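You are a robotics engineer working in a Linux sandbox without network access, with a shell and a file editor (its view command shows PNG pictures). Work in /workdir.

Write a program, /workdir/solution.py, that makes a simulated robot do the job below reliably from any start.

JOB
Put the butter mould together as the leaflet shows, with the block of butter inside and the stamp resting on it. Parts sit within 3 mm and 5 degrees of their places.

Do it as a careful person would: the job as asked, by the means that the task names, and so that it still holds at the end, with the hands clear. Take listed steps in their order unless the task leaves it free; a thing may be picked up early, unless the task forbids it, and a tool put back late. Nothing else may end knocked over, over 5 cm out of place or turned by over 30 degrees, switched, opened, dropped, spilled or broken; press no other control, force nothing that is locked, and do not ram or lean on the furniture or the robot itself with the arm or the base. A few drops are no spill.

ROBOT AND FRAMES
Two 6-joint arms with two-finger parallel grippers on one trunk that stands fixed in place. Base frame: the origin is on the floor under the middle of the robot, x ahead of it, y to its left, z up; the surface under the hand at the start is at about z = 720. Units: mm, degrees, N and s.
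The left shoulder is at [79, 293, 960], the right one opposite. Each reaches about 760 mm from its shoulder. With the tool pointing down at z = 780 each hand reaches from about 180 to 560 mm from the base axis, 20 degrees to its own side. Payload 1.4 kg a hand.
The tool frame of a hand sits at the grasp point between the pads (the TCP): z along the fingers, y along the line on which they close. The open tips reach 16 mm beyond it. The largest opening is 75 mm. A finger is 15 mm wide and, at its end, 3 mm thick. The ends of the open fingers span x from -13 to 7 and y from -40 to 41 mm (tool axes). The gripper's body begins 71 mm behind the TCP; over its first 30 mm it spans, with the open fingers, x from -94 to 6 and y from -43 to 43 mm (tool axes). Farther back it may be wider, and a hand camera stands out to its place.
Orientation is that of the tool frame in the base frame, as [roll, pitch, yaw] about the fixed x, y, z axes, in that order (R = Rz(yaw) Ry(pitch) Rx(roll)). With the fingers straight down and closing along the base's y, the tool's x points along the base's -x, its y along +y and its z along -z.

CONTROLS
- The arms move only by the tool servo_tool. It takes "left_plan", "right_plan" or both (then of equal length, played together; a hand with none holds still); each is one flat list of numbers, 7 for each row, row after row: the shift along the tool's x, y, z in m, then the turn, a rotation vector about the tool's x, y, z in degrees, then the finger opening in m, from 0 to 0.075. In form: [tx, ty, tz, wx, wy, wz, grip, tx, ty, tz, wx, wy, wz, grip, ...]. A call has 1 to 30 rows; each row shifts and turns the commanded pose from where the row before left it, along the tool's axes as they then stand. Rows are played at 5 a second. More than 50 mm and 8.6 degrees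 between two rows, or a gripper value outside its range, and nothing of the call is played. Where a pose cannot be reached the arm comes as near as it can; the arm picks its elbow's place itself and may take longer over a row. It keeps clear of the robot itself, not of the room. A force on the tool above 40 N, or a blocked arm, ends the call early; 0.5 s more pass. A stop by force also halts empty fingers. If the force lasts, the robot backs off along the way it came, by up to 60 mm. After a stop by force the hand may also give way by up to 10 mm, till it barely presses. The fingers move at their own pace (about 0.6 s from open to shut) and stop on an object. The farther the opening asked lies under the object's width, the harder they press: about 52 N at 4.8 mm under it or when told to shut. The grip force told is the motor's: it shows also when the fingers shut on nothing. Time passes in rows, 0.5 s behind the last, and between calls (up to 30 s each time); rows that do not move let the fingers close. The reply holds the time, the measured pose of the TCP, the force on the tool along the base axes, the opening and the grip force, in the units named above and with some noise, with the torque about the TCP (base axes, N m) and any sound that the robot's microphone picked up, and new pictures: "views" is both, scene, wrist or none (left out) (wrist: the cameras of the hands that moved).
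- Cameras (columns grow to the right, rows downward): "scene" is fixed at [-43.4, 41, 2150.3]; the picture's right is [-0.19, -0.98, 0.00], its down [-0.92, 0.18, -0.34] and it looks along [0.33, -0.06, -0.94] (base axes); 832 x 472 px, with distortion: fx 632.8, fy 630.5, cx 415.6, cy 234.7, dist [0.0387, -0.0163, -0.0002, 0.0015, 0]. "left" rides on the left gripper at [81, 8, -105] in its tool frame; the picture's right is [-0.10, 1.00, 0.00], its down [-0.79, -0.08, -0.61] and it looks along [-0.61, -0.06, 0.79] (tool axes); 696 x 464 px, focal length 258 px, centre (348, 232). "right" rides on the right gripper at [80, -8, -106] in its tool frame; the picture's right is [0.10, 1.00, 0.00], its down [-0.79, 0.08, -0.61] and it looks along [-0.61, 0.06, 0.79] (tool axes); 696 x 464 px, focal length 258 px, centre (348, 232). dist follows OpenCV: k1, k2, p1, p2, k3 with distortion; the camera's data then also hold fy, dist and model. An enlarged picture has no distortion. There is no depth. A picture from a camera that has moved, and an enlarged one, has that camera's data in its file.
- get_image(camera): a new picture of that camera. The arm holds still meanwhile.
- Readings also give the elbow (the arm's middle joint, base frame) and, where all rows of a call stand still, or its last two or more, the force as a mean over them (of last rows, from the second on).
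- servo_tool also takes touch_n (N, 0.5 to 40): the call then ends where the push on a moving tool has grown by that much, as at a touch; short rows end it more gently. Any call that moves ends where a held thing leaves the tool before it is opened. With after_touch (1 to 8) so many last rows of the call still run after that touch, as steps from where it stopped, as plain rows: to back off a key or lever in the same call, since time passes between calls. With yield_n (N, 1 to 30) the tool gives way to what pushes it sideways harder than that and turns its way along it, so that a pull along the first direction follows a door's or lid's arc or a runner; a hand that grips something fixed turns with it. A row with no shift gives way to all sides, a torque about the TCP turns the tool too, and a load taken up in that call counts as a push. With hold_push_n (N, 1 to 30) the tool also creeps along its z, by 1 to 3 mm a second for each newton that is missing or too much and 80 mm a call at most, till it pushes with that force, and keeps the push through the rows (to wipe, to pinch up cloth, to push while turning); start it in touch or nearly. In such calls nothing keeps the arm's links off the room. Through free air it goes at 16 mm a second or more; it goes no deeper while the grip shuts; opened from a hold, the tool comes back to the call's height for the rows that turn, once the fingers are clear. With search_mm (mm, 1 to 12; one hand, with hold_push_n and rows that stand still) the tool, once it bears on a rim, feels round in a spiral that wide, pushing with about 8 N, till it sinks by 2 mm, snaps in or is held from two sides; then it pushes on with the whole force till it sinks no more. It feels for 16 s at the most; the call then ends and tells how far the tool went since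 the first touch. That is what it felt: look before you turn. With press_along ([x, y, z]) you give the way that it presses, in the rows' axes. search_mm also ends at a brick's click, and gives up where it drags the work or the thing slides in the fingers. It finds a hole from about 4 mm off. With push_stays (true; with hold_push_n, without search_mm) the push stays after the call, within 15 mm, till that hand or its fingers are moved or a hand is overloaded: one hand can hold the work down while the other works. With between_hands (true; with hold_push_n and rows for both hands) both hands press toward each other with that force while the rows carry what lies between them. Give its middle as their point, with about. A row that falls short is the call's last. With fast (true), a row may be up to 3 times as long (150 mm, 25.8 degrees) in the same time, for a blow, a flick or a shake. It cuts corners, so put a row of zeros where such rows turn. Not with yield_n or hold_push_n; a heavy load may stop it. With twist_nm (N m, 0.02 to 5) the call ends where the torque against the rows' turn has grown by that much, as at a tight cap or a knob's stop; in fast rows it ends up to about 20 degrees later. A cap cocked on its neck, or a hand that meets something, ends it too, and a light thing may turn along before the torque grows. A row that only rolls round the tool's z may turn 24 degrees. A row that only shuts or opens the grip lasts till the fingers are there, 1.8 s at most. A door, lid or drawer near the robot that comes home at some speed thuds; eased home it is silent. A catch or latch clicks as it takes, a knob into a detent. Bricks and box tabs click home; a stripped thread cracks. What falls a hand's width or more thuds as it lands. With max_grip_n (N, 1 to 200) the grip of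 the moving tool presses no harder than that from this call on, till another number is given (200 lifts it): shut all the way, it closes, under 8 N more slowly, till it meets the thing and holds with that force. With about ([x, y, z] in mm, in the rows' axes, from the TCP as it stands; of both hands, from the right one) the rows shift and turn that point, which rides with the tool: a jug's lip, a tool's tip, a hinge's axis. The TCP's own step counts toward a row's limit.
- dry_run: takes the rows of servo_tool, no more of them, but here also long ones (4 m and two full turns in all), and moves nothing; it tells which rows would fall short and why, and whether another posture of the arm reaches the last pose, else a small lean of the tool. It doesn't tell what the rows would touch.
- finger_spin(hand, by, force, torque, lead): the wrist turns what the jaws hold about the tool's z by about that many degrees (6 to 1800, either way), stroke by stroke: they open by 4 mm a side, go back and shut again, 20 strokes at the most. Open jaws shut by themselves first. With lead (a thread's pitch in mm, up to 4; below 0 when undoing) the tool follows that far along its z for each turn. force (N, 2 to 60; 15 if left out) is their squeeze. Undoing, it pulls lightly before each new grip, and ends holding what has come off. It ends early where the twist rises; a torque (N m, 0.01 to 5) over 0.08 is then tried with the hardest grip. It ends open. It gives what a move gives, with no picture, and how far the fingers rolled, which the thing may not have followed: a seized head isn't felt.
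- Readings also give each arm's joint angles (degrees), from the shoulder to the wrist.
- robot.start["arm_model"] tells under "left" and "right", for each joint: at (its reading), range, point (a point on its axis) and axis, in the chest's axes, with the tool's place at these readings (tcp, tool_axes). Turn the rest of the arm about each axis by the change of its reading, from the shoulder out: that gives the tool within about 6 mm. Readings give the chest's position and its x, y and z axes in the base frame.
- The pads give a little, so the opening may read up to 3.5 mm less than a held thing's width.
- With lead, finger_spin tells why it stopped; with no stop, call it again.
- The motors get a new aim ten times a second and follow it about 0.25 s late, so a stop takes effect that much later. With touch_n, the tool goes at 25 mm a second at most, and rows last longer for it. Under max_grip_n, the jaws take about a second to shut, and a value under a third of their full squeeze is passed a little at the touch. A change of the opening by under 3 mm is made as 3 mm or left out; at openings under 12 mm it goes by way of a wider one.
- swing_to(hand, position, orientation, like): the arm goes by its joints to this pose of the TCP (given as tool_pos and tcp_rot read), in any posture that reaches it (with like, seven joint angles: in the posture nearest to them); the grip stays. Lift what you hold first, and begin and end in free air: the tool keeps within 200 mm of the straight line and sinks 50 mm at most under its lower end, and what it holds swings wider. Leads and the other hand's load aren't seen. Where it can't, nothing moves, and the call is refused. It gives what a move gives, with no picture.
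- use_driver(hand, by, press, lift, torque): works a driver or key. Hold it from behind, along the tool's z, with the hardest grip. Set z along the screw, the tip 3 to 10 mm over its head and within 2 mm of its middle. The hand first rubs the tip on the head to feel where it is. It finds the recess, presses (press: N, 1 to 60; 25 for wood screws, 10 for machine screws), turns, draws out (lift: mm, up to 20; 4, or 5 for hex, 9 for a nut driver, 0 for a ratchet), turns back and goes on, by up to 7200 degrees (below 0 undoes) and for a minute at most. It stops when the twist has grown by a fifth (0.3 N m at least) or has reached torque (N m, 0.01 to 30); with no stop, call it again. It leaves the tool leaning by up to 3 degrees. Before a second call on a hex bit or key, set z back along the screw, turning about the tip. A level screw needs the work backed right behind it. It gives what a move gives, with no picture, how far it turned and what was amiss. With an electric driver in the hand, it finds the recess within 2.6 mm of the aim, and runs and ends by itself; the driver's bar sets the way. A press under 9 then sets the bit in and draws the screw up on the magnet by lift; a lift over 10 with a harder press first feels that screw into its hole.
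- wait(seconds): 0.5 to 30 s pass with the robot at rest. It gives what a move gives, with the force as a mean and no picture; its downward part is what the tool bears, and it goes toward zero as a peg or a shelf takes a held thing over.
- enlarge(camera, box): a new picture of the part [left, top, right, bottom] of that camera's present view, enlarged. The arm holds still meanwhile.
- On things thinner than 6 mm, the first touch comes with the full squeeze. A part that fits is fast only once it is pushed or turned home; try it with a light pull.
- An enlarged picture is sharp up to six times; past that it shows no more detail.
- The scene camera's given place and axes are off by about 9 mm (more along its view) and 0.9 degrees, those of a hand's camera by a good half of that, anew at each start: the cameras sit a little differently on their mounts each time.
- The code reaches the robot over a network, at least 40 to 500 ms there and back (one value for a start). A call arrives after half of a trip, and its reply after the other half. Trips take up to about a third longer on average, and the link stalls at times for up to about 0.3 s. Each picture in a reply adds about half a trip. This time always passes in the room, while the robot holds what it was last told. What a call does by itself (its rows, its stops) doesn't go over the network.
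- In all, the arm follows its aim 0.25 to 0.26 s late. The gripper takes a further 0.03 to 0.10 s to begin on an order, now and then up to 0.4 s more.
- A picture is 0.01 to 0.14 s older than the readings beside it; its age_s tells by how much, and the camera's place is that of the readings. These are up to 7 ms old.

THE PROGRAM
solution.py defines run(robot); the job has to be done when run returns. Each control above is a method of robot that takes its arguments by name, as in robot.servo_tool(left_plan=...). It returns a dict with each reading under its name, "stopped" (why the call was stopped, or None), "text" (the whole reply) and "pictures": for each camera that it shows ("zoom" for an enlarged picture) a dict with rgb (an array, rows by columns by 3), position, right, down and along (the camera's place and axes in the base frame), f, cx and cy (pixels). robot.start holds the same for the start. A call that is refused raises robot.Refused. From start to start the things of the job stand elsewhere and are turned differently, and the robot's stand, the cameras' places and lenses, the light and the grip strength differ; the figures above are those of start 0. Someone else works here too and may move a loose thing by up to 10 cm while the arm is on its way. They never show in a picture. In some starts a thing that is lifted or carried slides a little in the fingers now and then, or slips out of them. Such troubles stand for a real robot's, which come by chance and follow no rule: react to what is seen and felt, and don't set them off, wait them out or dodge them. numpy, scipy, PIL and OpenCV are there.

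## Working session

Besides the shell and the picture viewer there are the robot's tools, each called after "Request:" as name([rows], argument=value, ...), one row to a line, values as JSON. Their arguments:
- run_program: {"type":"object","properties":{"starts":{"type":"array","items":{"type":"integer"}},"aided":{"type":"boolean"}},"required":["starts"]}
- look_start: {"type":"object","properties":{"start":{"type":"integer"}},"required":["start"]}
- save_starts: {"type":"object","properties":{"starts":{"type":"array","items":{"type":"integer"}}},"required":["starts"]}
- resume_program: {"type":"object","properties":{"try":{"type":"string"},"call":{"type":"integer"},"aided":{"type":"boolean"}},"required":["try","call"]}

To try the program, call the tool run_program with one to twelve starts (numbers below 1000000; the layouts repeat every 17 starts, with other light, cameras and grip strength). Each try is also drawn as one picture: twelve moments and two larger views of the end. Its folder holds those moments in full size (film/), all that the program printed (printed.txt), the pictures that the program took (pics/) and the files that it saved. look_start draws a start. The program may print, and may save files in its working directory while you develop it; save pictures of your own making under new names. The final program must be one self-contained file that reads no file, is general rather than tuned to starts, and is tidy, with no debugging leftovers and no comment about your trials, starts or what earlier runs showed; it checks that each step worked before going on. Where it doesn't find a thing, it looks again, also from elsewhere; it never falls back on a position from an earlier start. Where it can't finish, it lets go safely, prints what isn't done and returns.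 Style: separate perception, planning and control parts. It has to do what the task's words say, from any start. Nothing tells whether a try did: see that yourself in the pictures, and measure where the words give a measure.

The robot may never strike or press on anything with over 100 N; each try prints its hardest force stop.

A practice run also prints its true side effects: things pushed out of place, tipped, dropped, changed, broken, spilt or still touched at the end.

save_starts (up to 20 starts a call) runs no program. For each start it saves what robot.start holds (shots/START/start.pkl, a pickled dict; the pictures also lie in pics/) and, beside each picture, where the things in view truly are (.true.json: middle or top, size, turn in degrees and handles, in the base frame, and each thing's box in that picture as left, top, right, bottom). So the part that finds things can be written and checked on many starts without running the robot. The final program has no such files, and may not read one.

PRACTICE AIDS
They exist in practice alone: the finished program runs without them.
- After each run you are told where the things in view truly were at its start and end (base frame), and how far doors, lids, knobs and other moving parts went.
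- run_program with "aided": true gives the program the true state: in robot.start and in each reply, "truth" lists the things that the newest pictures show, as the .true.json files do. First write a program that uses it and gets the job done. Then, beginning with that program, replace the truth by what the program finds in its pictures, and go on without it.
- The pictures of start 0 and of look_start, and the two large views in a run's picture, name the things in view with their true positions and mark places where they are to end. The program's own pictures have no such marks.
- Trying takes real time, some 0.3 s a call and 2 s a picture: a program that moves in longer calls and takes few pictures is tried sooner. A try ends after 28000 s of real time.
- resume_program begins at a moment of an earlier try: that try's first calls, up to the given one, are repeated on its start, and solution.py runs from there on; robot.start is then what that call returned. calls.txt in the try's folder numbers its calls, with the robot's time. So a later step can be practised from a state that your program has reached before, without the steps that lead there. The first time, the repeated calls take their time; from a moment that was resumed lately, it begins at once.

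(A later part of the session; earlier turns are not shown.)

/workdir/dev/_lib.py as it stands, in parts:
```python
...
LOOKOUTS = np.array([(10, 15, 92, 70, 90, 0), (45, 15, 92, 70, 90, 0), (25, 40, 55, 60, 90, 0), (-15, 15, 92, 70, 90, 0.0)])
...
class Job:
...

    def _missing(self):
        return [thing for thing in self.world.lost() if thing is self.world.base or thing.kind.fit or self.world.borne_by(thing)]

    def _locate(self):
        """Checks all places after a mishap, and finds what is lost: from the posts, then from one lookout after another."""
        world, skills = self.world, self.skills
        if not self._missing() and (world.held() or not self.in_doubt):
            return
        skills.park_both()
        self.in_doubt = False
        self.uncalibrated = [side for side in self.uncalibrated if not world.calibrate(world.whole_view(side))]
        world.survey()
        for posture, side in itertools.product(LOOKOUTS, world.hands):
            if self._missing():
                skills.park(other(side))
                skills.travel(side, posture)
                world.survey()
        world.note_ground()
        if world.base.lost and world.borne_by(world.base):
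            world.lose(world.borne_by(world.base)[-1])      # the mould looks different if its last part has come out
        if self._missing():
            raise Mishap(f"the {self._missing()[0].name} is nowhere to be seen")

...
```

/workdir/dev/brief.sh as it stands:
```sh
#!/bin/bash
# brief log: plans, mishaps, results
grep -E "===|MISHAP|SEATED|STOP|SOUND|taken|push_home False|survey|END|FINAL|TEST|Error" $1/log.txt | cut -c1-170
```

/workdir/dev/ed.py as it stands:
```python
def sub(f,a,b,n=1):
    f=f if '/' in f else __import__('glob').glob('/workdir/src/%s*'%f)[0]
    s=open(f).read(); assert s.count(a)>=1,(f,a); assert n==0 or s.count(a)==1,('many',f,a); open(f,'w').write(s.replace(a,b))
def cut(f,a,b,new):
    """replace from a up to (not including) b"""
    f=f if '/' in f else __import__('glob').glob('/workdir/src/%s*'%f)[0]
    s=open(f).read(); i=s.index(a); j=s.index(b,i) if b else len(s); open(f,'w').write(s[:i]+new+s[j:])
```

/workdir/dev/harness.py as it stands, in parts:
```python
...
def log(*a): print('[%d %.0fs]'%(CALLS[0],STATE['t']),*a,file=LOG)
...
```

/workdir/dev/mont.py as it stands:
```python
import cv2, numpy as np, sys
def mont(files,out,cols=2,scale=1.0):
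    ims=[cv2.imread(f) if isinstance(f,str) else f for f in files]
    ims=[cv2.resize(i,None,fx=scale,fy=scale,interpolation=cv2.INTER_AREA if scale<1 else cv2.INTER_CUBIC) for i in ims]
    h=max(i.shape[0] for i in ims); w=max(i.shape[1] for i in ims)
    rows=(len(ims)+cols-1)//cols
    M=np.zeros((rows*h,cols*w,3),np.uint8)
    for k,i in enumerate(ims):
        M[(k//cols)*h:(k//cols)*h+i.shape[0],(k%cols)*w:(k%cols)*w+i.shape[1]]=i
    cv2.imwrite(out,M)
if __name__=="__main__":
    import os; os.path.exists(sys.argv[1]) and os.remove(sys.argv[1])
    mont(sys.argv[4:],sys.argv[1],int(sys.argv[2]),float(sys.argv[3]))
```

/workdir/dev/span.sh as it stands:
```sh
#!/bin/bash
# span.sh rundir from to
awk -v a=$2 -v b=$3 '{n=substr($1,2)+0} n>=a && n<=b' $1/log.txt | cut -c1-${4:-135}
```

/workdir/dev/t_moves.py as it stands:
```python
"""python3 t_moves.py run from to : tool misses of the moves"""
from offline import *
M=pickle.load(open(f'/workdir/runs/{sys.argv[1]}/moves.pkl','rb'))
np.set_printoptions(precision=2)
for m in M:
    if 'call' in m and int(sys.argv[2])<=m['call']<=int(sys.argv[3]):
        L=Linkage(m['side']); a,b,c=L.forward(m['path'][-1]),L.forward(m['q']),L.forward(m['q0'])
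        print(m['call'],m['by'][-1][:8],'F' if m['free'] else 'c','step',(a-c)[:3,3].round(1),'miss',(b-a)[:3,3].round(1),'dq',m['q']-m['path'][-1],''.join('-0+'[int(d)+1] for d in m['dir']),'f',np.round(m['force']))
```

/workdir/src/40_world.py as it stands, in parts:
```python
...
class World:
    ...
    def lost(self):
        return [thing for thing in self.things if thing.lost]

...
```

```bash
cd /workdir && python3 - <<'E'
import glob,re,collections
C=collections.Counter()
for f in sorted(glob.glob('runs/0[3-6]*_start*/log.txt')):
    last=None;n=0
    for l in open(f):
        if ' survey ' in l: last=l.split('lost')[1].strip(); n+=1
        if '=== PLAN' in l: break
    C[(n,last)]+=1
    if last not in (None,'[]'): print(f,n,last)
print(C)
E
grep -E "find|survey" runs/063_start10/log.txt | cut -c1-120; grep -E "look|find|survey" runs/063_start1061/log.txt | cut -c1-140;  grep -E "look|find|survey" runs/063_start1064/log.txt | cut -c1-140
```

```text
runs/030_start0/log.txt 1 ['slab']
runs/032_start0/log.txt 1 ['slab']
runs/032_start17/log.txt 1 ['slab']
runs/039_start107/log.txt 1 ['leaflet']
runs/058_start1052/log.txt 1 ['leaflet']
runs/062_start0/log.txt 1 ['slab']
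runs/062_start10/log.txt 9 ['leaflet', 'stamp', 'slab']
runs/063_start1061/log.txt 1 ['leaflet']
Counter({(1, '[]'): 139, (1, "['slab']"): 4, (2, '[]'): 4, (1, "['leaflet']"): 3, (0, None): 2, (3, '[]'): 2, (9, "['leaflet', 'stamp', 'slab']"): 1})
[7 9s]  find base False   
[7 9s]  find long rack False   
[7 9s]  find short rack False   
[8 9s]  find hoop False   
[9 9s]  find base True [431.1  -9.7 720. ] -120 tilt 0 (-25,-12,0)
[10 9s]  find long rack True [478.2 286.  719.9] -87 tilt 0 (-17,-13,-0)
[10 9s]  find short rack False   
[10 9s]  find hoop False   
[11 9s]  find leaflet True [ 700.9 -157.2  727.2] -82 tilt 30 
[11 9s]  find butter False   
[11 9s]  find stamp False   
[12 9s]  find slab True [ 725.5 -233.6  720. ] 95 tilt 0 (389,2,-0)
[12 9s]  survey 11 lost ['short rack', 'hoop', 'butter', 'stamp']
[17 43s]  find short rack False   
[18 43s]  find hoop True [ 499.3 -366.7  720. ] 88 tilt 0 (9,-16,0)
[18 43s]  find hoop False   
[18 43s]  find leaflet False   
[19 43s]  find short rack True [331.7 246.  720.3] -172 tilt 0 (-15,-9,0)
[19 43s]  find butter False   
[21 43s]  find stamp True [ 285.4 -520.1  729.4] -165 tilt 2 (-14,1,9)
[21 43s]  survey 22 lost ['butter']
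[29 76s]  find hoop True [ 477.7 -352.7  720.2] 86 tilt 0 (-12,-2,0)
[32 76s]  find butter True [ 332.8 -192.2  730. ] 7 tilt 1 (-13,-2,0)
[32 76s]  survey 46 lost []
[8 7s]    look 1 s B=0.97 B(-16,20,-0)
[8 7s]  find base True [451.9  82.8 720. ] 9 tilt 0 (-16,20,-0)
[9 7s]    look 2 s LR=0.80 S=0.89 S=0.89 LR(-15,12,0) S(-16,11,0)
[9 7s]  find long rack False   
[10 7s]    look 3 s SR=0.73 E=0.91 E=0.79 SR(-14,17,0) E(-15,16,0)
[10 7s]  find short rack False   
[11 7s]    look 4 s H=0.84 H(-12,13,-0)
[11 7s]  find hoop True [ 573.1 -275.8  719.9] -25 tilt 0 (-12,13,-0)
[11 7s]    look 5 s B=0.92 H=0.89 B(-13,10,0) H(-11,13,-0)
[11 7s]    look 6 l B=0.87 H=0.58 B(-11,6,0) H(-9,8,-0)
[11 7s]    look 7 r B=0.84 H=1.00 B(-2,5,0) H(3,8,-0)
[12 7s]    look 8 s LR=0.81 S=0.88 S=0.89 LR(-7,8,0) S(-7,8,-0)
[12 7s]  find long rack True [604.  301.7 720.1] 92 tilt 0 (-7,8,0)
[13 7s]    look 9 s SR=0.86 E=0.85 E=0.92 SR(-8,5,-0) E(-9,5,-0)
[13 7s]  find short rack True [462.9 363.2 719.8] -168 tilt 0 (-8,5,-0)
[13 7s]  find leaflet False   
[16 7s]    look 10 s Bu=0.88 Bu(2,5,0)
[16 7s]    look 11 l Bu=0.32 Bu(2,5,0)
[16 7s]    look 12 r Bu=0.71 Bu(3,6,-2)
[16 7s]    look 13 s Bu=0.81 Bu(2,5,-2)
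[16 7s]    look 14 l Bu=0.75 Bu(2,5,-1)
[16 7s]    look 15 r Bu=0.56 Bu(1,5,-1)
[16 7s]  find butter True [ 533.7 -146.2  718.3] 170 tilt 1 (3,6,-2)
[19 7s]    look 16 s St=0.94 St(5,2,0)
[19 7s]    look 17 l St=0.91 St(6,3,0)
[19 7s]    look 18 r St=0.75 St(6,3,0)
[19 7s]  find stamp True [ 371.6 -315.1  720.2] -62 tilt 0 (6,3,0)
[20 7s]    look 19 s Sl=0.71 Sl(1,2,-0)
[20 7s]  find slab True [ 382.4 -157.7  719.9] -88 tilt 0 (1,2,-0)
[20 7s]  survey 22 lost ['leaflet']
[8 10s]    look 1 s B=0.96 B(10,43,0)
[8 10s]  find base True [466.1  44.7 720. ] 61 tilt 0 (10,43,0)
[9 10s]    look 2 s LR=0.69 S=0.77 S=0.75 LR(11,41,0) S(12,38,0)
[10 10s]    look 3 s LR=0.70 S=0.76 S=0.95 LR(13,35,0) S(12,42,1)
[10 10s]  find long rack False   
[11 10s]    look 4 s SR=0.73 E=0.99 E=0.92 SR(10,40,0) E(17,-21,0)
[11 10s]  find short rack False   
[12 10s]    look 5 s H=0.70 H(10,33,-0)
[12 10s]  find hoop False   
[12 10s]    look 6 s B=0.90 B(10,43,0)
[12 10s]    look 7 l B=0.85 B(9,30,0)
[12 10s]    look 8 r B=0.85 B(9,27,0)
[13 10s]    look 9 l LR=0.80 S=0.99 S=0.99 LR(-0,19,-0) S(-1,17,-0)
[13 10s]  find long rack True [495.  317.6 719.8] -84 tilt 0 (-0,19,-0)
[14 10s]    look 10 l SR=0.88 E=0.86 E=0.85 SR(-7,9,-0) E(-6,9,-1)
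[14 10s]  find short rack True [339.7 263.6 719.7] 11 tilt 0 (-7,9,-0)
[17 10s]    look 11 s H=0.29 H(-9,3,-0)
[17 10s]    look 12 l H=0.99 H(-10,3,-0)
[17 10s]    look 13 r H=0.97 H(-3,4,-0)
[17 10s]  find hoop True [ 486.5 -346.8  719.8] 88 tilt 0 (-3,4,-0)
[18 10s]    look 14 s Lf=0.99 
[18 10s]  find leaflet True [682.6 -82.3 723.5] -82 tilt 28 
[21 10s]    look 15 s Bu=0.14 Bu(-12,3,1)
[21 10s]    look 16 l Bu=0.95 Bu(-12,4,1)
[21 10s]    look 17 r Bu=0.97 Bu(-11,4,-0)
[21 10s]    look 18 s Bu=0.07 Bu(-12,3,1)
[21 10s]    look 19 l Bu=0.83 Bu(-11,3,1)
[21 10s]    look 20 r Bu=0.69 Bu(-12,1,3)
[21 10s]  find butter True [ 334.5 -185.2  729.6] -171 tilt 1 (-11,4,-0)
[24 10s]    look 21 s St=- St(-3,-0,0)
[24 10s]    look 22 l St=0.81 St(-5,0,0)
[24 10s]    look 23 r St=0.78 St(-6,3,0)
[24 10s]  find stamp True [ 293.8 -518.8  720.1] -164 tilt 0 (-6,3,0)
[25 10s]    look 24 r Sl=0.82 Sl(1,13,-0)
[25 10s]  find slab True [ 337.9 -223.2  720. ] -89 tilt 0 (1,13,-0)
[25 10s]  survey 27 lost []
```

```bash
cd /workdir/dev && python3 - <<'E'
from ed import *
sub('90','''        for posture, side in itertools.product(LOOKOUTS, world.hands):
            if self._missing():
''','''        for posture, side in itertools.product(LOOKOUTS, world.hands):
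            if world.lost() if posture is LOOKOUTS[0] else self._missing():
''')
sub('90','''    def _missing(self):
''','''    def _missing(self):
        """The lost things that the job needs."""
''')
E
grep -n -A8 "^LOOKOUTS" ../src/*.py; sh brief.sh ../runs/058_start1045 2>/dev/null | head -5; cd ..; grep -E "PLAN|ONWARD|MISHAP|SEATED|STOP|SOUND" runs/058_start1045/log.txt | cut -c1-210
```

```text
../src/60_routes.py:7:LOOKOUTS = np.array([(10, 15, 92, 70, 90, 0), (45, 15, 92, 70, 90, 0), (25, 40, 55, 60, 90, 0), (-15, 15, 92, 70, 90, 0.0)])
../src/60_routes.py-8-
../src/60_routes.py-9-
../src/60_routes.py-10-def other(side):
../src/60_routes.py-11-    return "left" if side == "right" else "right"
../src/60_routes.py-12-
../src/60_routes.py-13-
../src/60_routes.py-14-class Router:
../src/60_routes.py-15-    """Finds ways for an arm through the room. It works in true joint angles and moves nothing."""
[21 8s]  survey 23 lost []
[21 8s] === PLAN base right cost 34.1 [-33.   0.  31.   0.   0.   0.] TABLE [523.2 -97.1] [21.8 23. ] z
[27 60s] MISHAP the base has moved in take
[33 72s]  survey 33 lost []
[33 72s] === PLAN base right cost 36.0 [-33.   0.  31.   0.   0.   0.] TABLE [ 532.1 -135.2] [36.  31.3] z
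[21 8s] === PLAN base right cost 34.1 [-33.   0.  31.   0.   0.   0.] TABLE [523.2 -97.1] [21.8 23. ] z
[27 60s] MISHAP the base has moved in take
[33 72s] === PLAN base right cost 36.0 [-33.   0.  31.   0.   0.   0.] TABLE [ 532.1 -135.2] [36.  31.3] z
[48 122s] === PLAN side board right cost 5.4 [  42.7   -0.    55.4  -89.2    4.  -154.5] SEAT [ -0.  -33.5]
[98 227s]  SEATED side board
[98 227s] === PLAN long rack left cost 18.2 [ -6.5 -40.2  27.    8.4 -49.9  -3.9] TABLE [625.8 109.3] [ 21.6 111.7] z
[128 322s] MISHAP the fingers did not close on the long rack in take
[133 334s] === PLAN side board left cost 21.6 [ -6.2  17.5  76.9  33.6 -64.   75.5] SHOVE [545.4  36.8] [152.4   0. ] z
[153 404s] === PLAN side board left cost 17.9 [ 12.  -15.6  78.7 -50.7  -4.3 -46.6] SHOVE [535.3  74.8] [149.8   0. ] z
[156 436s] MISHAP the side board lies otherwise than thought in _advance
[157 439s] === PLAN side board left cost 21.3 [  6.1  21.   78.8  48.7 -21.   30.2] SHOVE [535.   63.7] [152.3   0. ] z
[183 508s] === PLAN side board left cost 19.5 [ -6.5  23.7  73.4  -9.4 -59.6 162.9] SHOVE [535.8  60.7] [148.5   0. ] z
[210 590s] === PLAN side board left cost 15.4 [-15.1  21.6  74.   36.4 -32.3  54.5] SHOVE [501.2  86.1] [156.3   0. ] z
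[231 655s] === PLAN side board right cost 14.9 [  15.    21.7   95.4   -7.1   72.6 -109.2] SHOVE [499.5 136.1] [139.8   0. ] z
[250 721s] === PLAN side board right cost 15.0 [  74.5   -0.2   45.6  -74.9    8.4 -160.7] TABLE [441.1   5.6] [206.1 116.6] z
[302 861s] === PLAN side board right cost 1.6 [ -4.    0.   60.4   0.  -10.    0. ] SEAT [ 0.  33.5]
[340 933s]  SEATED side board
[340 933s] === PLAN end board left cost 2.9 [  6.2  -0.   48.7  61.6  -0.  169.1] SEAT [-52.   0.]
[439 1144s]  SEATED end board
[439 1144s] === PLAN end board left cost 6.4 [ -1.3  -0.   53.4  90.   -0.  155.9] SEAT [52.  0.]
[486 1240s] MISHAP the end board is not in its seat in _see_mould
[522 1311s] === ONWARD end board left cost 0.5  SEAT [52.  0.]
[615 1522s]  SEATED end board
[615 1522s] === PLAN end board right cost 15.8 [-36.4  22.3  26.    0.6 -95.   36.8] SHOVE [ 396.5 -178.5] [89.8  0. ] x
[622 1545s] MISHAP the end board lies otherwise than thought in _advance
[623 1548s] === PLAN end board right cost 0.1 [  7.  -0.  52.   0.   0. 180.] SEAT [-52.   0.]
[682 1650s]  SEATED end board
[682 1650s] === PLAN hoop right cost 3.7 [73.1 -4.  22.4  7.9 -7.9 89.8] SEAT [0. 0.]
[715 1709s]  SEATED hoop
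[715 1709s] === PLAN butter right cost 2.2 [ -4.    0.   50.4   0.  -10.    0. ] SEAT [0. 0.]
[759 1781s]  SEATED butter
[759 1781s] === PLAN stamp right cost 0.2 [  4.   -0.   53.4  15.7  -0.  179.3] SEAT [0. 0.]
[796 1848s]  SEATED stamp
[796 1848s] === PLAN NO WAY
[796 1848s] MISHAP no hand has a way to make the next step in _advance
[800 1855s] === PLAN NO WAY
[800 1855s] MISHAP no hand has a way to make the next step in _advance
[803 1855s] === PLAN NO WAY
[803 1855s] MISHAP no hand has a way to make the next step in _advance
[806 1855s] === PLAN NO WAY
[806 1855s] MISHAP no hand has a way to make the next step in _advance
[809 1855s] === PLAN NO WAY
[809 1855s] MISHAP no hand has a way to make the next step in _advance
[812 1855s] === PLAN NO WAY
[812 1855s] MISHAP no hand has a way to make the next step in _advance
```

```bash
cd /workdir && cat src/80_skills.py
```

```text
class Mishap(Exception):
    """A step did not go as planned."""


class Surprise(Mishap):
    """A step was given up because things are not as its plan took them to be."""


class Skills:
    """What the hands can do, each step with its check."""

    ATTEMPTS = 5        # to get a part into its seat with one hold
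    STRONG = 200.0      # no limit on the grip
    SHOVE_FORCE = 1.0   # about what it takes to slide a part

    def __init__(self, robot):
        self.arms = {side: Arm(robot, side) for side in ("left", "right")}
        self.world = World(robot, self.arms)
        self.router, self.planner, self.held_width = Router(self.world), Planner(self.world), 0.0

    # Moving

    def _follow(self, side, path, speed=30.0, free=True):
        arm, hand = self.arms[side], self.world.hands[side]
        done = arm.follow(np.array(path) - hand.link.value, speed, free)
        self.world.follow_arm(arm, not free)
        for load in self.world.borne_by(hand):
            if hand.width < 0.6 * self.held_width:
                self.world.lose(load)
                raise Mishap(f"the {load.name} left the fingers")
        if not done:
            raise Mishap(f"the {side} arm was stopped: {arm.reply['stopped'] or 'out of reach'}")

    def travel(self, side, goal):
        path = self.router.route(side, goal)
        if path is None:
            raise Mishap(f"the {side} arm has no free way")
        self._follow(side, path)

    def _travel_to(self, side, tool):
        self.travel(side, self.router.within_reach(side, tool))

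    def park(self, side):
        arm = self.arms[side]
        if np.abs(self.world.hands[side].joints - POST).max() > 8:
            self.travel(side, POST)
        if arm.adrift:
            arm.anchor()
            self.world.follow_arm(arm, False)

    def park_both(self):
        for hand in sorted(self.world.hands.values(), key=lambda hand: len(self.world.borne_by(hand))):
            self.park(hand.name)

    def _glide(self, side, tools, speed=8.0, free=False):
        """Moves the tool on straight lines through some poses."""
        tools, dense = [self.world.hands[side].pose] + list(tools), []
        for start, end in zip(tools, tools[1:]):
            count = 1 + int(np.linalg.norm(end[:3, 3] - start[:3, 3]) / 25)
            dense += [between(start, end, (step + 1) / count) for step in range(count)]
        self._follow(side, self.router.within_reach(side, np.array(dense)), speed, free)

    def _settle(self, side, tool, point, tolerance, free=True, lift=10.0):
        """Comes down to a pose from just above, again until a point on the tool is within tolerance."""
        hand, bias = self.world.hands[side], np.zeros(3)
        wanted = apply(hand.linkage.forward(self.router.within_reach(side, tool)), point)
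        for again in range(5):
            path = self.router.within_reach(side, shift(*-bias) @ shift(z=(lift, 0)) @ tool)
            if again:
                self._follow(side, path[:1], 5)
            self._follow(side, path, 5, free)
            miss = (apply(hand.pose, point) - wanted) * (1, 1, 0.6 * free)
            if np.linalg.norm(miss) < tolerance:
                return
            bias += 0.0 if free else 0.5 * miss

    def _grip(self, side, opening, force=STRONG):
        self.arms[side].grip(float(opening), force)
        self.world.follow_arm(self.arms[side], False)

    def _open(self, hand, opening, force):
        """Opens the fingers. Where they spread against something, they come off it and go a little higher."""
        for _ in range(3):
            self._grip(hand.name, opening)
            if hand.width > opening - 2:
                return
            self._grip(hand.name, max(hand.width - 3, 0), force)
            self._glide(hand.name, [shift(z=4) @ hand.pose], 5)

    def rise(self, side):
        """Takes a hand, with whatever it holds, clear of the trunk and straight up from the work."""
        hand, clear = self.world.hands[side], self.router.off_trunk(side)
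        if not self.world.borne_by(hand) and hand.width < 6:
            self._grip(side, 10)
        if clear[2, 3] < TABLE + 160:
            self._glide(side, shift(z=(0, TABLE + 170 - clear[2, 3])) @ clear)

    # Looking

    def _see(self, side, thing):
        """Brings the belief about a thing up to date; a thing that is not found near its place is lost."""
        world, place, held = self.world, thing.root.pose, thing is self.world.held()
        for camera, factor, enough in ((side, 0, world.SURE_FIT), (side, 12, world.GOOD_FIT),
                                       (other(side), 5, world.GOOD_FIT if held else world.SURE_FIT)):
            world.loosen(thing.root, factor)
            support = world.look(camera, world.family(thing))[thing] or 0
            if not held and offset(thing.root.pose, place)[0] > 20:
                world.lose(thing.root)
                raise Surprise(f"the {thing.root.name} has moved")
            if support > enough:
                return
        if not held:
            world.lose(thing)
        raise Surprise(f"the {thing.name} is not where it was")

    def _see_mould(self, side, part, seat):
        """Looks at a part and the mould with both hands' cameras; gives the part's supports."""
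        world, base = self.world, self.world.base
        things = list(dict.fromkeys(world.family(base) + [part]))
        focus = np.vstack([part.corners, apply(base.pose @ seat, part.shape.corners)])
        looks = [world.look(other(side), things, np.vstack([focus, base.corners])), world.look(side, things, focus)]
        if max(look[base] or 0 for look in looks) < world.GOOD_FIT:
            self._see(side, base)
        else:
            self._check_mould([one for one in world.borne_by(base) if one is not part], looks)
        return [look[part] for look in looks if look[part] is not None]

    def _check_mould(self, parts, looks):
        """Makes sure that some parts, as far as they show, are still in their seats. In doubt, all cameras look again."""
        world = self.world

        def unseen():
            return [part for part in parts
                    if max((look[part] for look in looks if look[part] is not None), default=1) < world.GOOD_FIT]

        if unseen() or not looks:
            world.jostle(world.base, 2)
            looks = looks + [world.look(camera, world.family(world.base)) for camera in world.cameras]
        for part in unseen():
            world.lose(part)
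        if unseen():
            raise Mishap(f"the {unseen()[0].name} is not in its seat")

    def _see_held(self, side, part, seat, doubt):
        """Looks at a held part and the mould, both of which may have shifted."""
        self.world.loosen(part, doubt)
        self.world.jostle(self.world.base, doubt)
        if max(self._see_mould(side, part, seat), default=1) < self.world.SURE_FIT:
            self._see(side, part)

    def inspect(self):
        """Takes the hands away and looks the mould over."""
        self.park_both()
        self.world.jostle(self.world.base, 2)
        self._see("left", self.world.base)
        self._check_mould(self.world.borne_by(self.world.base), [])

    # Taking and letting go

    def _reach_for(self, carry, opening):
        """Brings an open hand down to its pose on a thing, by sight; gives the twist by which it is off."""
        world, thing, side = self.world, carry.thing, carry.side
        hand, planned = world.hands[side], thing.pose

        def tool(share=0.0):
            return hover(thing.pose @ carry.taken, share)

        def see():
            self._see(side, thing)
            if (offset(thing.pose, planned) > (30, 15)).any():
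                raise Surprise(f"the {thing.name} lies otherwise than thought")

        if thing is not world.held():
            self.park(other(side))
        self._grip(side, opening)
        self._travel_to(side, tool(1))
        world.jostle(thing, 3)
        if thing.handled and thing.kind.reversible and thing.parent is None:
            world.confirm(thing, [side, other(side)])
        see()
        self._glide(side, [tool(0.5)], 12, free=True)
        see()
        for tolerance in (3.5, 4.5, 6):
            self._settle(side, tool(0.38), PAD, np.clip(0.3 * (hand.width - carry.width), 1.4, 2.0))
            self._glide(side, [tool()], 6)
            see()
            found = to_twist(inverse(tool()) @ hand.pose)
            if math.hypot(0.7 * found[0], found[2]) < tolerance:
                return found
            self._glide(side, [tool(0.38)], 6)
        raise Mishap(f"the fingers did not get down to the {thing.name}")

    def shove(self, carry):
        """Pushes a part along with the fingertips; it then has to be found anew."""
        part, hand, move = carry.thing, self.world.hands[carry.side], carry.place @ inverse(carry.thing.pose)
        self._reach_for(carry, carry.width)
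        tool, force, part.handled = part.pose @ carry.taken, self.SHOVE_FORCE * move[:3, 3] / np.linalg.norm(move[:3, 3]), True
        path = self.router.within_reach(hand.name, slide_path(tool, move @ tool))
        self.world.lose(part)
        self._follow(hand.name, [joints + hand.linkage.give(joints, TIP, force) for joints in path], 6, free=False)
        self._glide(hand.name, [hover(hand.pose)])

    def take(self, carry):
        """Closes a hand on a thing; a part is then lifted clear, or left by the other hand if that has it."""
        world, thing, side, giver = self.world, carry.thing, carry.side, carry.thing.parent
        hand, opening = world.hands[side], min(carry.width + thing.kind.play, FULL_OPENING)
        found = self._reach_for(carry, opening)
        self._grip(side, 0, thing.kind.force)
        if not -5 < hand.width - carry.width < 3:
            self._grip(side, opening)
            raise Mishap(f"the fingers did not close on the {thing.name}")
        self.held_width, bearers = hand.width, {one.root for one in world.touching(thing)}
        world.put(thing, hand, inverse(carry.held @ from_twist(found * (1, 0, 1, 0, 1, 0))), thing.kind.hold, 2)
        if not thing.kind.fit:
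            return
        if isinstance(giver, Hand):
            self._grip(giver.name, FULL_OPENING)
            self._glide(giver.name, [giver.pose @ shift(z=-60)])
        else:
            self._glide(side, [shift(z=self.planner.lift(thing)) @ hand.pose], 6)
        for bearer in bearers:
            world.jostle(bearer, 2)
        self._see(side, thing)

    def let_go(self, thing, parent=None):
        """Opens the hand that holds a thing and backs it off. The thing is then borne by `parent`, or by the table."""
        world, hand = self.world, thing.parent
        if not (parent and thing.kind.fit.drop):
            self.arms[hand.name].relax()
        self._open(hand, release_opening(hand.width + 2), thing.kind.force)
        if parent:
            world.put(thing, parent, inverse(parent.pose) @ thing.pose, LEANING, 2)
        else:
            world.put(thing, None, lying_pose(thing.kind, thing.pose), LYING, 4)
        self._glide(hand.name, [shift(z=22) @ hand.pose @ shift(z=-25)])

    # Putting down

    def deliver(self, carry):
        """Brings a held thing to its seat, to the other hand or to its place on the table."""
        if carry.seat is not None:
            return self._insert(carry.thing, carry.side, carry.seat)
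        thing, side = carry.thing, carry.side
        if carry.sequel:
            self.park(other(side))
            self._travel_to(side, carry.place @ inverse(thing.link.value))
            self.take(carry.sequel)
            return self.deliver(carry.sequel)
        if thing.kind.fit:
            self._travel_to(side, shift(z=Planner.LIFT + 10) @ carry.place @ inverse(thing.link.value))
            self.world.loosen(thing, 2)
            self.world.look(side, [thing] + self.world.known_near(thing))
            self._glide(side, shift(z=(8, -5)) @ carry.place @ inverse(thing.link.value), 5)
        else:
            self._glide(side, slide_path(thing.pose, carry.place) @ inverse(thing.link.value))
        self.let_go(thing)
        self._see(side, thing)

    def set_down(self, part):
        """Lowers a part onto whatever is under it, and lets it go."""
        hand, depths = part.parent, np.arange(2, 500, 2)
        balls = np.vstack([placed_balls(part.pose, part.shape.balls), hand_balls(hand.pose, hand.width)])
        gaps = clearance(placed_balls(shift(z=-depths), balls), [TABLE_SOLID] + self.world.solids([part]))
        self._glide(hand.name, [shift(z=-depths[np.argmax(gaps < 0)]) @ hand.pose])
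        self.let_go(part)

    def _tool_for(self, part, place):
        """The tool's pose that brings a held part to a place in the base's frame."""
        return self.world.base.pose @ place @ inverse(part.link.value)

    def _height(self, part, seat, pick=max):
        """How far the corners of a part lie above where they would in a seat: at the most, or at the least."""
        return pick(apply(inverse(seat) @ inverse(self.world.base.pose) @ part.pose, part.shape.corners)[:, 2]
                    - part.shape.corners[:, 2])

    def _insert(self, part, side, seat):
        world, fit = self.world, part.kind.fit
        self.park(other(side))
        self._travel_to(side, self._tool_for(part, shift(z=fit.rim + 32) @ seat))
        for attempt in range(self.ATTEMPTS):
            self._see_held(side, part, seat, 2.5)
            ways = self.planner.entries(part, seat)
            if not ways:
                break
            landing, *steps = ways[attempt % len(ways)][1]
            self._land(part, side, seat, landing)
            self._feel_along(part, side, seat, steps)
            if self._push_home(part, side, seat) and self._centre(part, side, seat):
                self.let_go(part, world.base)
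                return self._check_seated(part, side, seat)
            self._glide(side, [shift(z=fit.rim + 22 - self._height(part, seat, min)) @ world.hands[side].pose], 6)
        raise Mishap(f"the {part.name} does not go in as it is held")

    def _land(self, part, side, seat, step):
        """Sets a part's leading corner lightly into the gap that it is to enter."""
        for height in (13, 0, 0, 0):
            self._settle(side, self._tool_for(part, shift(z=height) @ step.place), apply(part.link.value, step.point),
                         2.0 if height else 1.0, free=height > 0)
            self._see_held(side, part, seat, 0.3)
            miss = apply(inverse(self.world.base.pose) @ part.pose, step.point) - apply(step.place, step.point)
            if not height and np.linalg.norm(miss * (1, 1, 0.15)) < 1.5:
                return

    def _feel_along(self, part, side, seat, steps):
        """Takes a part through some steps in which it bears on the mould, and then looks where both have got to."""
        linkage, axes, path = part.parent.linkage, self.world.base.pose[:3, :3], []
        for step in steps:
            joints = self.router.within_reach(side, self._tool_for(part, step.place))
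            path.append(joints + linkage.give(joints, apply(part.link.value, step.point), axes @ step.force))
        self._follow(side, path, 5, free=False)
        self._see_held(side, part, seat, 2.0)

    def _push_home(self, part, side, seat):
        """Lowers a part that has entered the mould, rocking it where it sticks; tells whether it got there."""
        fit, last = part.kind.fit, self.planner.release_height(part, seat)
        height, stalls, stuck = self._height(part, seat), 0, False
        while height > 1.1 * last + 2.5:
            if height > fit.rim - 3.5 or stalls > 2:
                return False
            self._feel_along(part, side, seat, lowering_steps(fit, seat, height, last, stuck))
            before, height = height, self._height(part, seat)
            stuck = height > before - 3
            stalls += stuck
        return True

    def _centre(self, part, side, seat):
        """Brings a part that has room to spare over the middle of its seat; tells whether it may be let go there."""
        fit, last = part.kind.fit, self.planner.release_height(part, seat)
        for tolerance in (1.2, 1.5, 1.8, 2.1) if fit.drop else ():
            x, y, height = apply(inverse(self.world.base.pose @ seat), part.pose[:3, 3])
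            if math.hypot(x, y) < tolerance and height > last - 5:
                break
            self._settle(side, self._tool_for(part, shift(z=last) @ seat), part.link.value[:3, 3], tolerance,
                         lift=min(fit.rim - last - 4, 10))
            self._see_held(side, part, seat, 0.3)
        return self._push_home(part, side, seat)

    def _check_seated(self, part, side, seat):
        """Makes sure that a released part lies in its seat; otherwise notes where it does lie."""
        world, released = self.world, shift(z=-part.kind.fit.drop) @ part.link.value
        world.jostle(world.base, 1.5)
        world.put_in_seat(part, seat)
        if np.mean(self._see_mould(side, part, seat) or 0) > world.SURE_FIT:
            return
        world.put(part, world.base, released, LEANING, 3)
        seen = max(self._see_mould(side, part, seat), default=0) > world.GOOD_FIT
        if seen and is_seated(part.link.value, seat):
            return world.put_in_seat(part, seat)
        if not seen:
            world.lose(part)
        raise Mishap(f"the {part.name} is not in its seat")
```

```bash
cd /workdir && sh dev/span.sh runs/058_start1045 98 134 150; cat dev/t_state.py; ls runs/058_start1045/state_*
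```

```text
[98 227s]    look 55 r B=0.83 S=0.89 
[98 227s]   REL [ 0.2  0.  -0.   0.  -0.  -0. ] base [ 536.3 -146.6] 21.5
[98 227s]  SEATED side board
[98 227s] === PLAN long rack left cost 18.2 [ -6.5 -40.2  27.    8.4 -49.9  -3.9] TABLE [625.8 109.3] [ 21.6 111.7] z
[102 271s]    look 56 l LR=0.87 S=0.83 
[102 271s]      grooves l 2 11.9 +5.0
[104 274s]    look 57 l LR=0.87 S=0.95 
[104 274s]      grooves l 2 16.9 +5.0
[113 292s]    look 58 l LR=0.84 S=0.91 
[113 292s]      grooves l 2 21.9 +5.0
[125 317s]    look 59 l LR=0.87 S=0.84 
[125 317s]      grooves l 2 26.9 +5.0
[128 322s] MISHAP the fingers did not close on the long rack in take
[128 322s]  > rise
[129 329s]  > rise
[133 334s]    look 60 s B=- LR=0.83 S=0.93 S=- SR=0.67 E=- E=0.88 H=- Lf=0.99 Bu=0.89 St=- Sl=- 
[133 334s]    look 61 l B=0.97 LR=0.86 S=0.79 S=0.93 SR=0.92 E=0.96 E=0.97 H=0.81 Lf=1.00 Bu=0.98 St=0.92 Sl=0.87 
[133 334s]    look 62 r B=0.79 LR=0.81 S=0.88 S=0.91 SR=0.82 E=0.79 E=0.54 H=0.99 Lf=0.84 Bu=1.00 St=0.98 Sl=0.73 
[133 334s]  find slab False   
[133 334s]  pail [array([ 848., -640.])]
[133 334s]  survey 65 lost []
[133 334s] === PLAN side board left cost 21.6 [ -6.2  17.5  76.9  33.6 -64.   75.5] SHOVE [545.4  36.8] [152.4   0. ] z
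"""python3 t_state.py state.pkl ... : plan from saved states"""
from offline import *
import _lib,os,tempfile
os.chdir(tempfile.mkdtemp()); exec(open('/workdir/dev/harness.py').read(),_lib.__dict__); from _lib import loads,show
class Refused(Exception): pass
sys.modules["__main__"].Refused=Refused
def load(f):
    job,_,_=loads(open(f,'rb').read()); return job
if __name__=='__main__':
  for f in sys.argv[1:]:
    job=load('/workdir/'+f); t=time.time(); w=job.world
    for p in w.loose_parts()[:2]: print(p.name,p.pose[:3,3],p.pose[2,:3].round(2))
    c=job.planner.next_carry(); print(f,show(c),'SHOVE' if c and c.held is None else '','%.0fs'%(time.time()-t))
runs/058_start1045/state_000.pkl
runs/058_start1045/state_027.pkl
runs/058_start1045/state_048.pkl
runs/058_start1045/state_098.pkl
runs/058_start1045/state_128.pkl
runs/058_start1045/state_146.pkl
runs/058_start1045/state_156.pkl
runs/058_start1045/state_176.pkl
runs/058_start1045/state_202.pkl
runs/058_start1045/state_223.pkl
runs/058_start1045/state_242.pkl
runs/058_start1045/state_302.pkl
runs/058_start1045/state_340.pkl
runs/058_start1045/state_439.pkl
runs/058_start1045/state_486.pkl
runs/058_start1045/state_615.pkl
runs/058_start1045/state_622.pkl
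runs/058_start1045/state_682.pkl
runs/058_start1045/state_715.pkl
runs/058_start1045/state_759.pkl
runs/058_start1045/state_796.pkl
runs/058_start1045/state_800.pkl
runs/058_start1045/state_803.pkl
runs/058_start1045/state_806.pkl
runs/058_start1045/state_809.pkl
```

```bash
cd /workdir && sed -n 1,205p src/26_parts.py
```

```text
# Each material's colours from full light to deep shade, where the table looks like TABLE_COLOUR, and their scatter.
Material = collections.namedtuple("Material", "shades scatter")
TABLE_COLOUR = (160, 134, 104)
TABLE_TOP = Material(((185, 157, 124), TABLE_COLOUR, (120, 97, 70)), 3.5)
PALE_WOOD = Material(((265, 220, 165), (225, 182, 132), (180, 138, 85), (110, 78, 36)), 6)
RACK_WOOD = Material(((205, 165, 116), (159, 124, 80), (106, 76, 34), (70, 45, 10)), 5)
ORANGE_WOOD = Material(((230, 170, 116), (160, 102, 42), (115, 68, 15), (80, 44, 5)), 7)
DARK_WOOD = Material(((135, 100, 86), (105, 66, 40), (81, 45, 12), (52, 27, 4)), 7)
RED = Material(((220, 100, 90), (150, 55, 42), (80, 16, 4)), 14)
YELLOW = Material(((278, 258, 180), (235, 215, 130), (200, 180, 80), (150, 124, 44)), 10)
WHITE = Material(((290, 285, 272), (225, 215, 200), (175, 167, 155)), 7)
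BROWN_INK = Material(((200, 150, 90), (140, 80, 35), (100, 35, 20)), 14)
MATERIALS = (TABLE_TOP, PALE_WOOD, RACK_WOOD, ORANGE_WOOD, DARK_WOOD, RED, YELLOW, WHITE, BROWN_INK)

Grasps = collections.namedtuple("Grasps", "tools width cost")
PITCHES = range(-60, 61, 10)
ROLL_SHARES = np.array([0, -0.5, 0.5, -1, 1])
ROLL_COSTS = 1.5 * ROLL_SHARES ** 2


def pinches(spots, roll=0.0, rest=np.eye(4)):
    """Tool poses in a part's frame, for spots (x, y, z, yaw, width, cost) where the pads meet it as it lies at `rest`.

    A pitch leans the hand within the pads' plane. Each grasp has a row of rolls, which lean it across; the part follows
    the pads as they shut, so it is always held as by the first of the row.
    """
    rows = np.array([spot + way for spot in spots for way in itertools.product((0, 180), PITCHES)], float)
    x, y, z, yaw, width, cost, flip, pitch = rows.T
    upright, lean = inverse(rest) @ shift(x, y, z) @ turn("z", yaw + flip) @ DOWN, turn("y", pitch) @ shift(*-PAD)
    return Grasps(upright[:, None] @ turn("x", roll * ROLL_SHARES if roll else [0]) @ lean[:, None], width, cost + (pitch / 30) ** 2)


def slanted(grasps):
    """Makes each roll a grasp of its own, for a thing that stays flat on the table under a light grip."""
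    return Grasps(grasps.tools.reshape(-1, 1, 4, 4), np.repeat(grasps.width, len(ROLL_SHARES)),
                  np.add.outer(grasps.cost, ROLL_COSTS).ravel())


def joined(*sets):
    return Grasps(*map(np.concatenate, zip(*sets)))


@dataclasses.dataclass(eq=False)
class Fit:
    """How a part goes into the mould. Poses are in the base's frame."""

    seats: tuple                # its places; each lists the poses that are as good as one another
    slack: tuple                # how loosely it sits there (mm, degrees)
    rim: float                  # how far above its seat it first meets the mould
    corner: tuple               # the corner of its underside that goes in first
    entry: tuple                # rows of that corner's offset, the part's pitch, roll and yaw, and the corner's push (N);
                                # offsets and pushes count outward and upward
    press: float = 4.0          # the force that presses it home
    stride: float = 26.0        # how far it is lowered between two looks
    drop: float = 0.0           # where the seat is too wide to guide it: about how far above that it is centred and let go


@dataclasses.dataclass(eq=False)
class Kind:
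    """A sort of thing. Its frame lies in the middle of its underside, with x along its length."""

    name: str
    shape: Shape
    material: Material
    grasps: Grasps = None
    fit: Fit = None
    rests: tuple = (np.eye(4),)     # the ways in which it can lie on the table
    sway: float = 0.0               # how far it may lean across as it is let go, and still sink upright
    play: float = 24.0              # how much wider than the part the fingers open to take it
    force: float = 200.0            # the most that they may squeeze it
    soft: bool = False              # whether it gives in the grip
    hold: tuple = (1, 0.3, 1, 0.4, 1, 0.4)      # how loosely it sits between the pads (mm, degrees)
    twins: tuple = ()               # the axes and angles of turns after which it looks almost the same
    reversible: bool = False        # whether it is the same upside down
    marks: tuple = ()               # another material, and the boxes where it shows


def frame_boxes(outer, inner, heights):
    """Four walls round a rectangular opening."""
    return ([box(outer[0], (sign * inner[1] / 2, sign * outer[1] / 2), heights) for sign in (1, -1)]
            + [box((sign * inner[0] / 2, sign * outer[0] / 2), outer[1], heights) for sign in (1, -1)])


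def rack_shape(length, width, spacing, gap):
    rails = [box(length, (centre + sign * gap, centre + sign * (gap + 7)), (0, 24))
             for centre in (spacing, -spacing) for sign in (1, -1)]
    return Shape([box(length, width, (0, RACK_FLOOR))] + rails)


def drum(radius, heights):
    """Boxes that together are about round."""
    return [box(2 * radius * math.cos(angle), 2 * radius * math.sin(angle), heights) for angle in np.radians(range(15, 90, 15))]


def both_ways(seat):
    return seat, seat @ turn("z", 180)


def on_side(width, height):
    return tuple(shift(0, -sign * height / 2, width / 2) @ turn("x", -sign * 90) for sign in (1, -1))


def on_end(length, height):
    return tuple(shift(-sign * height / 2, 0, length / 2) @ turn("y", sign * 90) for sign in (1, -1))


RACK_FLOOR, SLOT_FLOOR, BASE_TOP = 8.0, 12.0, 22.0
STAMP_ON_SIDE = both_ways(shift(0, -20, 27.7) @ turn("x", -105))

BASE = Kind(
    "base",
    Shape([box(230, 140, (0, SLOT_FLOOR)), box(230, 54, (0, BASE_TOP))] + frame_boxes((230, 140), (161, 80), (0, BASE_TOP))),
    PALE_WOOD,
    pinches([(x, y, 25, 0, width, (x / 50) ** 2 + abs(y) / 30) for x in (-60, -30, 0, 30, 60)
             for y, width in ((0, 54), (55, 30), (-55, 30))]),
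    play=9.0)
SIDE_BOARD = Kind(
    "side board",
    Shape([box(131.6, (-1, 6), (0, 70)), box(93, 12, (0, 70))]
          + [box((sign * 57.5, sign * end), 12, (0, height)) for sign in (1, -1) for end, height in ((65.8, 70), (80, 54))]),
    ORANGE_WOOD,
    joined(pinches([(sign * x, 0, z, 0, 12, (x / 45) ** 2) for x, z in ((20, 55), (36, 55), (55, 55), (68, 44))
                    for sign in (1, -1)] + [(0, 0, 55, 0, 12, 0)], 6),
           *(pinches([(x, apply(rest, (0, 0, width / 2))[1], z, 0, width, (x / 55) ** 2 + (z - 11) / 4) for z in (11, 16)
                      for x, width in ((-78, 54), (-48, 70), (0, 70), (48, 70), (78, 54))], 10, rest) for rest in on_side(12, 70))),
    Fit(seats=tuple((turn("z", yaw) @ shift(0, 33.5, SLOT_FLOOR),) for yaw in (0, 180)),
        slack=(0.35, 0.35, 0.15, 1.0, 0.1, 0.15), rim=10.0, corner=(80, 6),
        entry=(((-6, -3.5, 6), (4, 11, 0), (0, 0, 0)),
               ((-6, 0, 5.5), (4, 11, 0), (0, 3, -1.2)),
               ((-5, 0, 2), (4, 3, 0), (0, 1.5, -3)),
               ((0, 0, 1), (4, 0, 0), (3.5, 0, -1.5)),
               ((0, 0, 0), (0, 0, 0), (0, 0, -5)))),
    rests=(np.eye(4), *on_side(12, 70), *on_end(160, 54)), twins=(("x", 180), ("y", 180), ("z", 180)))
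END_BOARD = Kind(
    "end board",
    Shape([box(64, 10, (0, 60))], spacing=3.0),
    DARK_WOOD,
    joined(pinches([(x, 0, z, 0, 10, (x / 12) ** 2 + (z - 46) / 8) for x in (-8, -4, 0, 4, 8) for z in (46, 53)], 6),
           *(pinches([(0, 0, z, yaw, width, (z - 10) / 4) for yaw, width in ((90, 64), (0, 60)) for z in (10, 15.5)], 10, rest)
             for rest in on_side(10, 60))),
    Fit(seats=tuple(both_ways(shift(x, 0, BASE_TOP) @ turn("z", 90)) for x in (52, -52)),
        slack=(0.5, 0.5, 0.15, 0.4, 0.2, 0.4), rim=60.0, corner=(32, 5),
        entry=(((-1.3, -3, 56), (8, 12, 0), (0, 0, 0)),
               ((0, 0, 56), (8, 12, 0), (0, 2.5, -1.2)),
               ((0.5, 0, 55), (8, 3, 0), (0, 1.2, -1.5)),
               ((1, 0, 53), (4, 0, 0), (0, 0, -1)),
               ((1, 0, 53), (1, 0, 3), (0, 0, -1)),
               ((1, 0, 53), (1, 0, -3), (0, 0, -1)),
               ((-1, 0, 50), (0, 0, 3), (0, 0, -1)),
               ((0, 0, 48), (0, 0, 0), (0, 0, -1)))),
    rests=(np.eye(4), *on_side(10, 60), *on_end(64, 60)), twins=(("y", 90),), reversible=True)
HOOP = Kind(
    "hoop",
    Shape(frame_boxes((158, 104), (134.5, 80.5), (0, 16))),
    RED,
    pinches([(x, y, z, 90, 11.75, (y / 12) ** 2 + (z - 14) / 4) for x in (73.1, -73.1) for y in (-8, 0, 8) for z in (14, 17)]
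            + [(x, y, 14, 0, 11.75, abs(x) / 40) for x in (-40, 0, 40) for y in (46.1, -46.1)], 14),
    Fit(seats=(both_ways(shift(z=SLOT_FLOOR + 54)),), slack=(1.0, 0.7, 0.2, 0.2, 0.2, 0.4), rim=16.0, corner=(67.25, 40.25),
        entry=(((3, 3.5, 11), (2, 5, 0), (0, 0, 0)),
               ((-1, -0.5, 10), (2, 5, 0), (-2, -2.5, -0.7)),
               ((-1, -0.5, 8), (1, 3, 1.2), (-1, -2, -2)),
               ((-1, -0.5, 8), (1, 3, -1.2), (-1, -2, -2)),
               ((0, 0, 2), (0, 0, 0), (0, 0, -3)))),
    play=18.0, reversible=True)
BUTTER = Kind(
    "butter",
    Shape([box(88, 50, (0, 46))], radius=3.0, spacing=3.0),
    YELLOW,
    joined(pinches([(0, 0, 45, 0, 50, 0)]),
           *(pinches([(0, 0, 35, 0, 46, 1)], rest=rest) for rest in on_side(50, 46)),
           *(pinches([(0, 0, 70, 0, 50, 2), (0, 0, 70, 90, 46, 2)], rest=rest) for rest in on_end(88, 46))),
    Fit(seats=(both_ways(shift(z=BASE_TOP)),), slack=(1.8, 1.5, 0.5, 0.5, 0.5, 1.5), rim=60.0, corner=(0, 0),
        entry=(((0, 0, 58), (0, 0, 0), (0, 0, 0)),
               ((0, 0, 51), (0, 0, 0), (0, 0, 0))), press=0.0, stride=12.0, drop=28.0),
    rests=(np.eye(4), *on_side(50, 46), *on_end(88, 46)), play=25.0, force=8.0, soft=True,
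    hold=(1.2, 0.3, 1.2, 0.5, 3, 0.5), twins=(("x", 90),), reversible=True)
STAMP = Kind(
    "stamp",
    Shape([box(91, 52, (0, 10))], bulk=[box(24, 24, (10, 58)), box(16, 30, (10, 58)), box(30, 16, (10, 58))], spacing=3.0),
    PALE_WOOD,
    joined(pinches([(0, 0, 48, yaw, 30, 0) for yaw in range(0, 180, 15)]),
           *(pinches([(*apply(rest, (0, 0, 46)), 90, 30, 1)], rest=rest) for rest in STAMP_ON_SIDE)),
    Fit(seats=(both_ways(shift(z=BASE_TOP + 46)),), slack=(1.0, 1.0, 0.8, 0.6, 0.6, 1.0), rim=14.0, corner=(45.5, 26),
        entry=(((-2, -2, 10), (3, 5, 0), (0, 0, 0)),
               ((1, 1, 9), (3, 5, 0), (1.5, 1.5, -0.5)),
               ((0.5, 0.5, 6), (0, 0, 0), (0.5, 0.5, -0.5)),
               ((0, 0, 4), (0, 0, 0), (0, 0, 0))), press=0.5, drop=4.0),
    rests=(np.eye(4), *STAMP_ON_SIDE), sway=25.0, play=28.0, hold=(1, 0.3, 1, 0.4, 1, 1),
    marks=(DARK_WOOD, [box(20, 20, (26, 56))]))
LONG_RACK = Kind("long rack", rack_shape(130, 124, 40, 7), RACK_WOOD,
                 slanted(pinches([(x, y, 25.5, 0, 28, (x / 50) ** 2) for x in (-45, -22, 0, 22, 45) for y in (40, -40)], 9)),
                 play=14.0, force=15.0)
SHORT_RACK = Kind("short rack", rack_shape(80, 104, 30, 6), RACK_WOOD,
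                  slanted(pinches([(x, y, 25.5, 0, 26, (x / 30) ** 2) for x in (-22, 0, 22) for y in (30, -30)], 9)),
                  play=14.0, force=15.0)
SLAB = Kind("slab", Shape([box(140, 100, (0, 10))]), WHITE)
LEAFLET = Kind("leaflet", Shape([box(420, (0, 2), (0, 305))], bulk=[box(400, (4, 110), (80, 140))], spacing=8.0), WHITE,
               rests=(turn("x", -30),),
               marks=(BROWN_INK, [box((x - 24, x + 24), (0, 1), (z - 12, z + 12))
                                  for x, z in ((-151, 192), (-51, 202), (50, 78), (152, 66))]))
PAIL = np.array(drum(70, (0, 70)) + drum(98, (70, 150)))
PAIL_RIM = 78.0, 140.0      # its radius and its height

RACKS = {LONG_RACK: (SIDE_BOARD, 40), SHORT_RACK: (END_BOARD, 30)}
STEPS = (SIDE_BOARD, END_BOARD, HOOP, BUTTER, STAMP)
```

```bash
cd /workdir && sed -n 122,131p runs/058_start1045/calls.txt | cut -c1-260; cd dev; python3 t_moves.py 058_start1045 104 129 | cut -c1-220; python3 mont.py /tmp/m.png 2 0.9 ../runs/058_start1045/ov_057.jpg ../runs/058_start1045/ov_058.jpg ../runs/058_start1045/ov_059.jpg ../runs/058_start1045/ov_064.jpg
```

```text
122 312.0 s servo_tool
123 314.4 s servo_tool
124 316.8 s servo_tool
125 317.0 s enlarge
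126 319.1 s servo_tool
127 320.5 s servo_tool
128 322.1 s servo_tool
129 328.8 s servo_tool
130 334.4 s servo_tool
131 334.7 s get_image
105 _settle F step [ 2.4 -8.  -0.7] miss [-5.2 -0.1 -6.5] dq [ 0.06  0.12  1.16 -0.36 -0.16  0.33] +++--+ f [-2.  1.  1.]
106 _settle F step [ 5.2  0.  16.4] miss [-2.   0.1 -5.3] dq [-0.01  0.64 -0.12  0.11 -0.14 -0.06] +--++- f [ 1. -0. -2.]
107 _settle F step [ 1.9 -0.1 -4.7] miss [ 3.4 -1.2  5.1] dq [ 0.02 -0.52  0.14 -0.63 -0.15 -0.25] +++-+- f [-1.  0.  0.]
108 _settle F step [-3.3  1.2  4.9] miss [ 1.  -0.7  2.6] dq [ 0.02 -0.42  0.4  -0.5  -0.13  0.2 ] +--+++ f [-1.  1. -2.]
109 _settle F step [ -1.    0.8 -12.5] miss [ 2.7 -1.2  2.4] dq [ 0.03  0.03 -0.44 -0.24 -0.13 -0.16] +++-+- f [ 0.  1. -0.]
110 _settle F step [-2.7  1.2  7.6] miss [-5.   0.4 -5.9] dq [ 0.02  0.45  0.27  0.59 -0.14 -0.07] +-++++ f [ 0. -0. -2.]
111 _settle F step [ 5.  -0.4 -4.1] miss [-1.  -0.6 -2.4] dq [ 0.04  0.44 -0.35  0.25 -0.15 -0.07] +++-++ f [-1. -0.  0.]
112 _glide c step [  1.3 -12.7 -19.7] miss [ 1.9 -2.3  4.9] dq [ 0.07 -0.45  0.1  -0.43 -0.47  0.1 ] +++-++ f [ 0. -0.  0.]
114 _glide c step [-1.3 15.2 17.5] miss [ 1.7 -2.1  2.7] dq [ 0.13 -0.28  0.16 -0.64 -0.18  0.32] --+++- f [ 4.  0. -2.]
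115 _settle F step [-1.7  2.1 -2.7] miss [ 1.3 -2.3  2.8] dq [ 0.14 -0.54  0.67 -0.96 -0.23  0.28] -++-+- f [ 0. -1.  1.]
116 _settle F step [-1.2  2.2  7.1] miss [-0.7 -1.5 -0.7] dq [ 0.12  0.19 -0.16  0.04 -0.17  0.18] ---++- f [ 0. -0. -2.]
117 _settle F step [ 0.7  1.5 -9.3] miss [ 1.1 -1.1  2.6] dq [ 0.04 -0.07 -0.35  0.14 -0.16 -0.13] -++-+- f [-0.  0.  1.]
118 _settle F step [-1.1  1.1  7.4] miss [-3.3  0.2 -2.4] dq [ 0.01  0.19  0.07  0.66 -0.15 -0.29] --+++- f [ 2. -0. -1.]
119 _settle F step [ 3.3 -0.2 -7.5] miss [ 1.6 -1.   2.1] dq [ 0.03 -0.24  0.15 -0.46 -0.16 -0.11] -++-++ f [ 0. -0.  1.]
120 _settle F step [-1.6  1.   7.9] miss [ 0.4 -0.6 -1. ] dq [ 0.01  0.5  -0.74  0.35 -0.16 -0.13] ---+++ f [ 0.  0. -1.]
121 _settle F step [-0.4  0.6 -9. ] miss [-0.3 -0.6 -3.7] dq [ 0.03  0.44  0.02 -0.39 -0.15 -0.1 ] -++-++ f [-2.  0.  1.]
122 _settle F step [ 0.3  0.6 13.7] miss [ 1.  -0.6  2.5] dq [-0.   -0.3   0.16 -0.25 -0.16 -0.03] ---+++ f [ 0.  0. -1.]
123 _settle F step [ -1.1   0.6 -12.5] miss [ 2.  -1.   3.3] dq [ 0.02 -0.36  0.15 -0.46 -0.15  0.03] -++-++ f [ 0. -0.  1.]
124 _glide c step [ -1.6 -12.3 -25.4] miss [-2.9 -0.3 -1.1] dq [-0.03  0.49 -0.76  1.29 -0.49 -0.33] ++--++ f [-4.  0.  1.]
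129 _glide c step [ -4.    0.9 142.2] miss [ 3.3 -0.5  9.7] dq [-0.03 -0.68 -0.55 -0.23 -0.06 -0.1 ] +--+++ f [ 3. -1. -0.]
```

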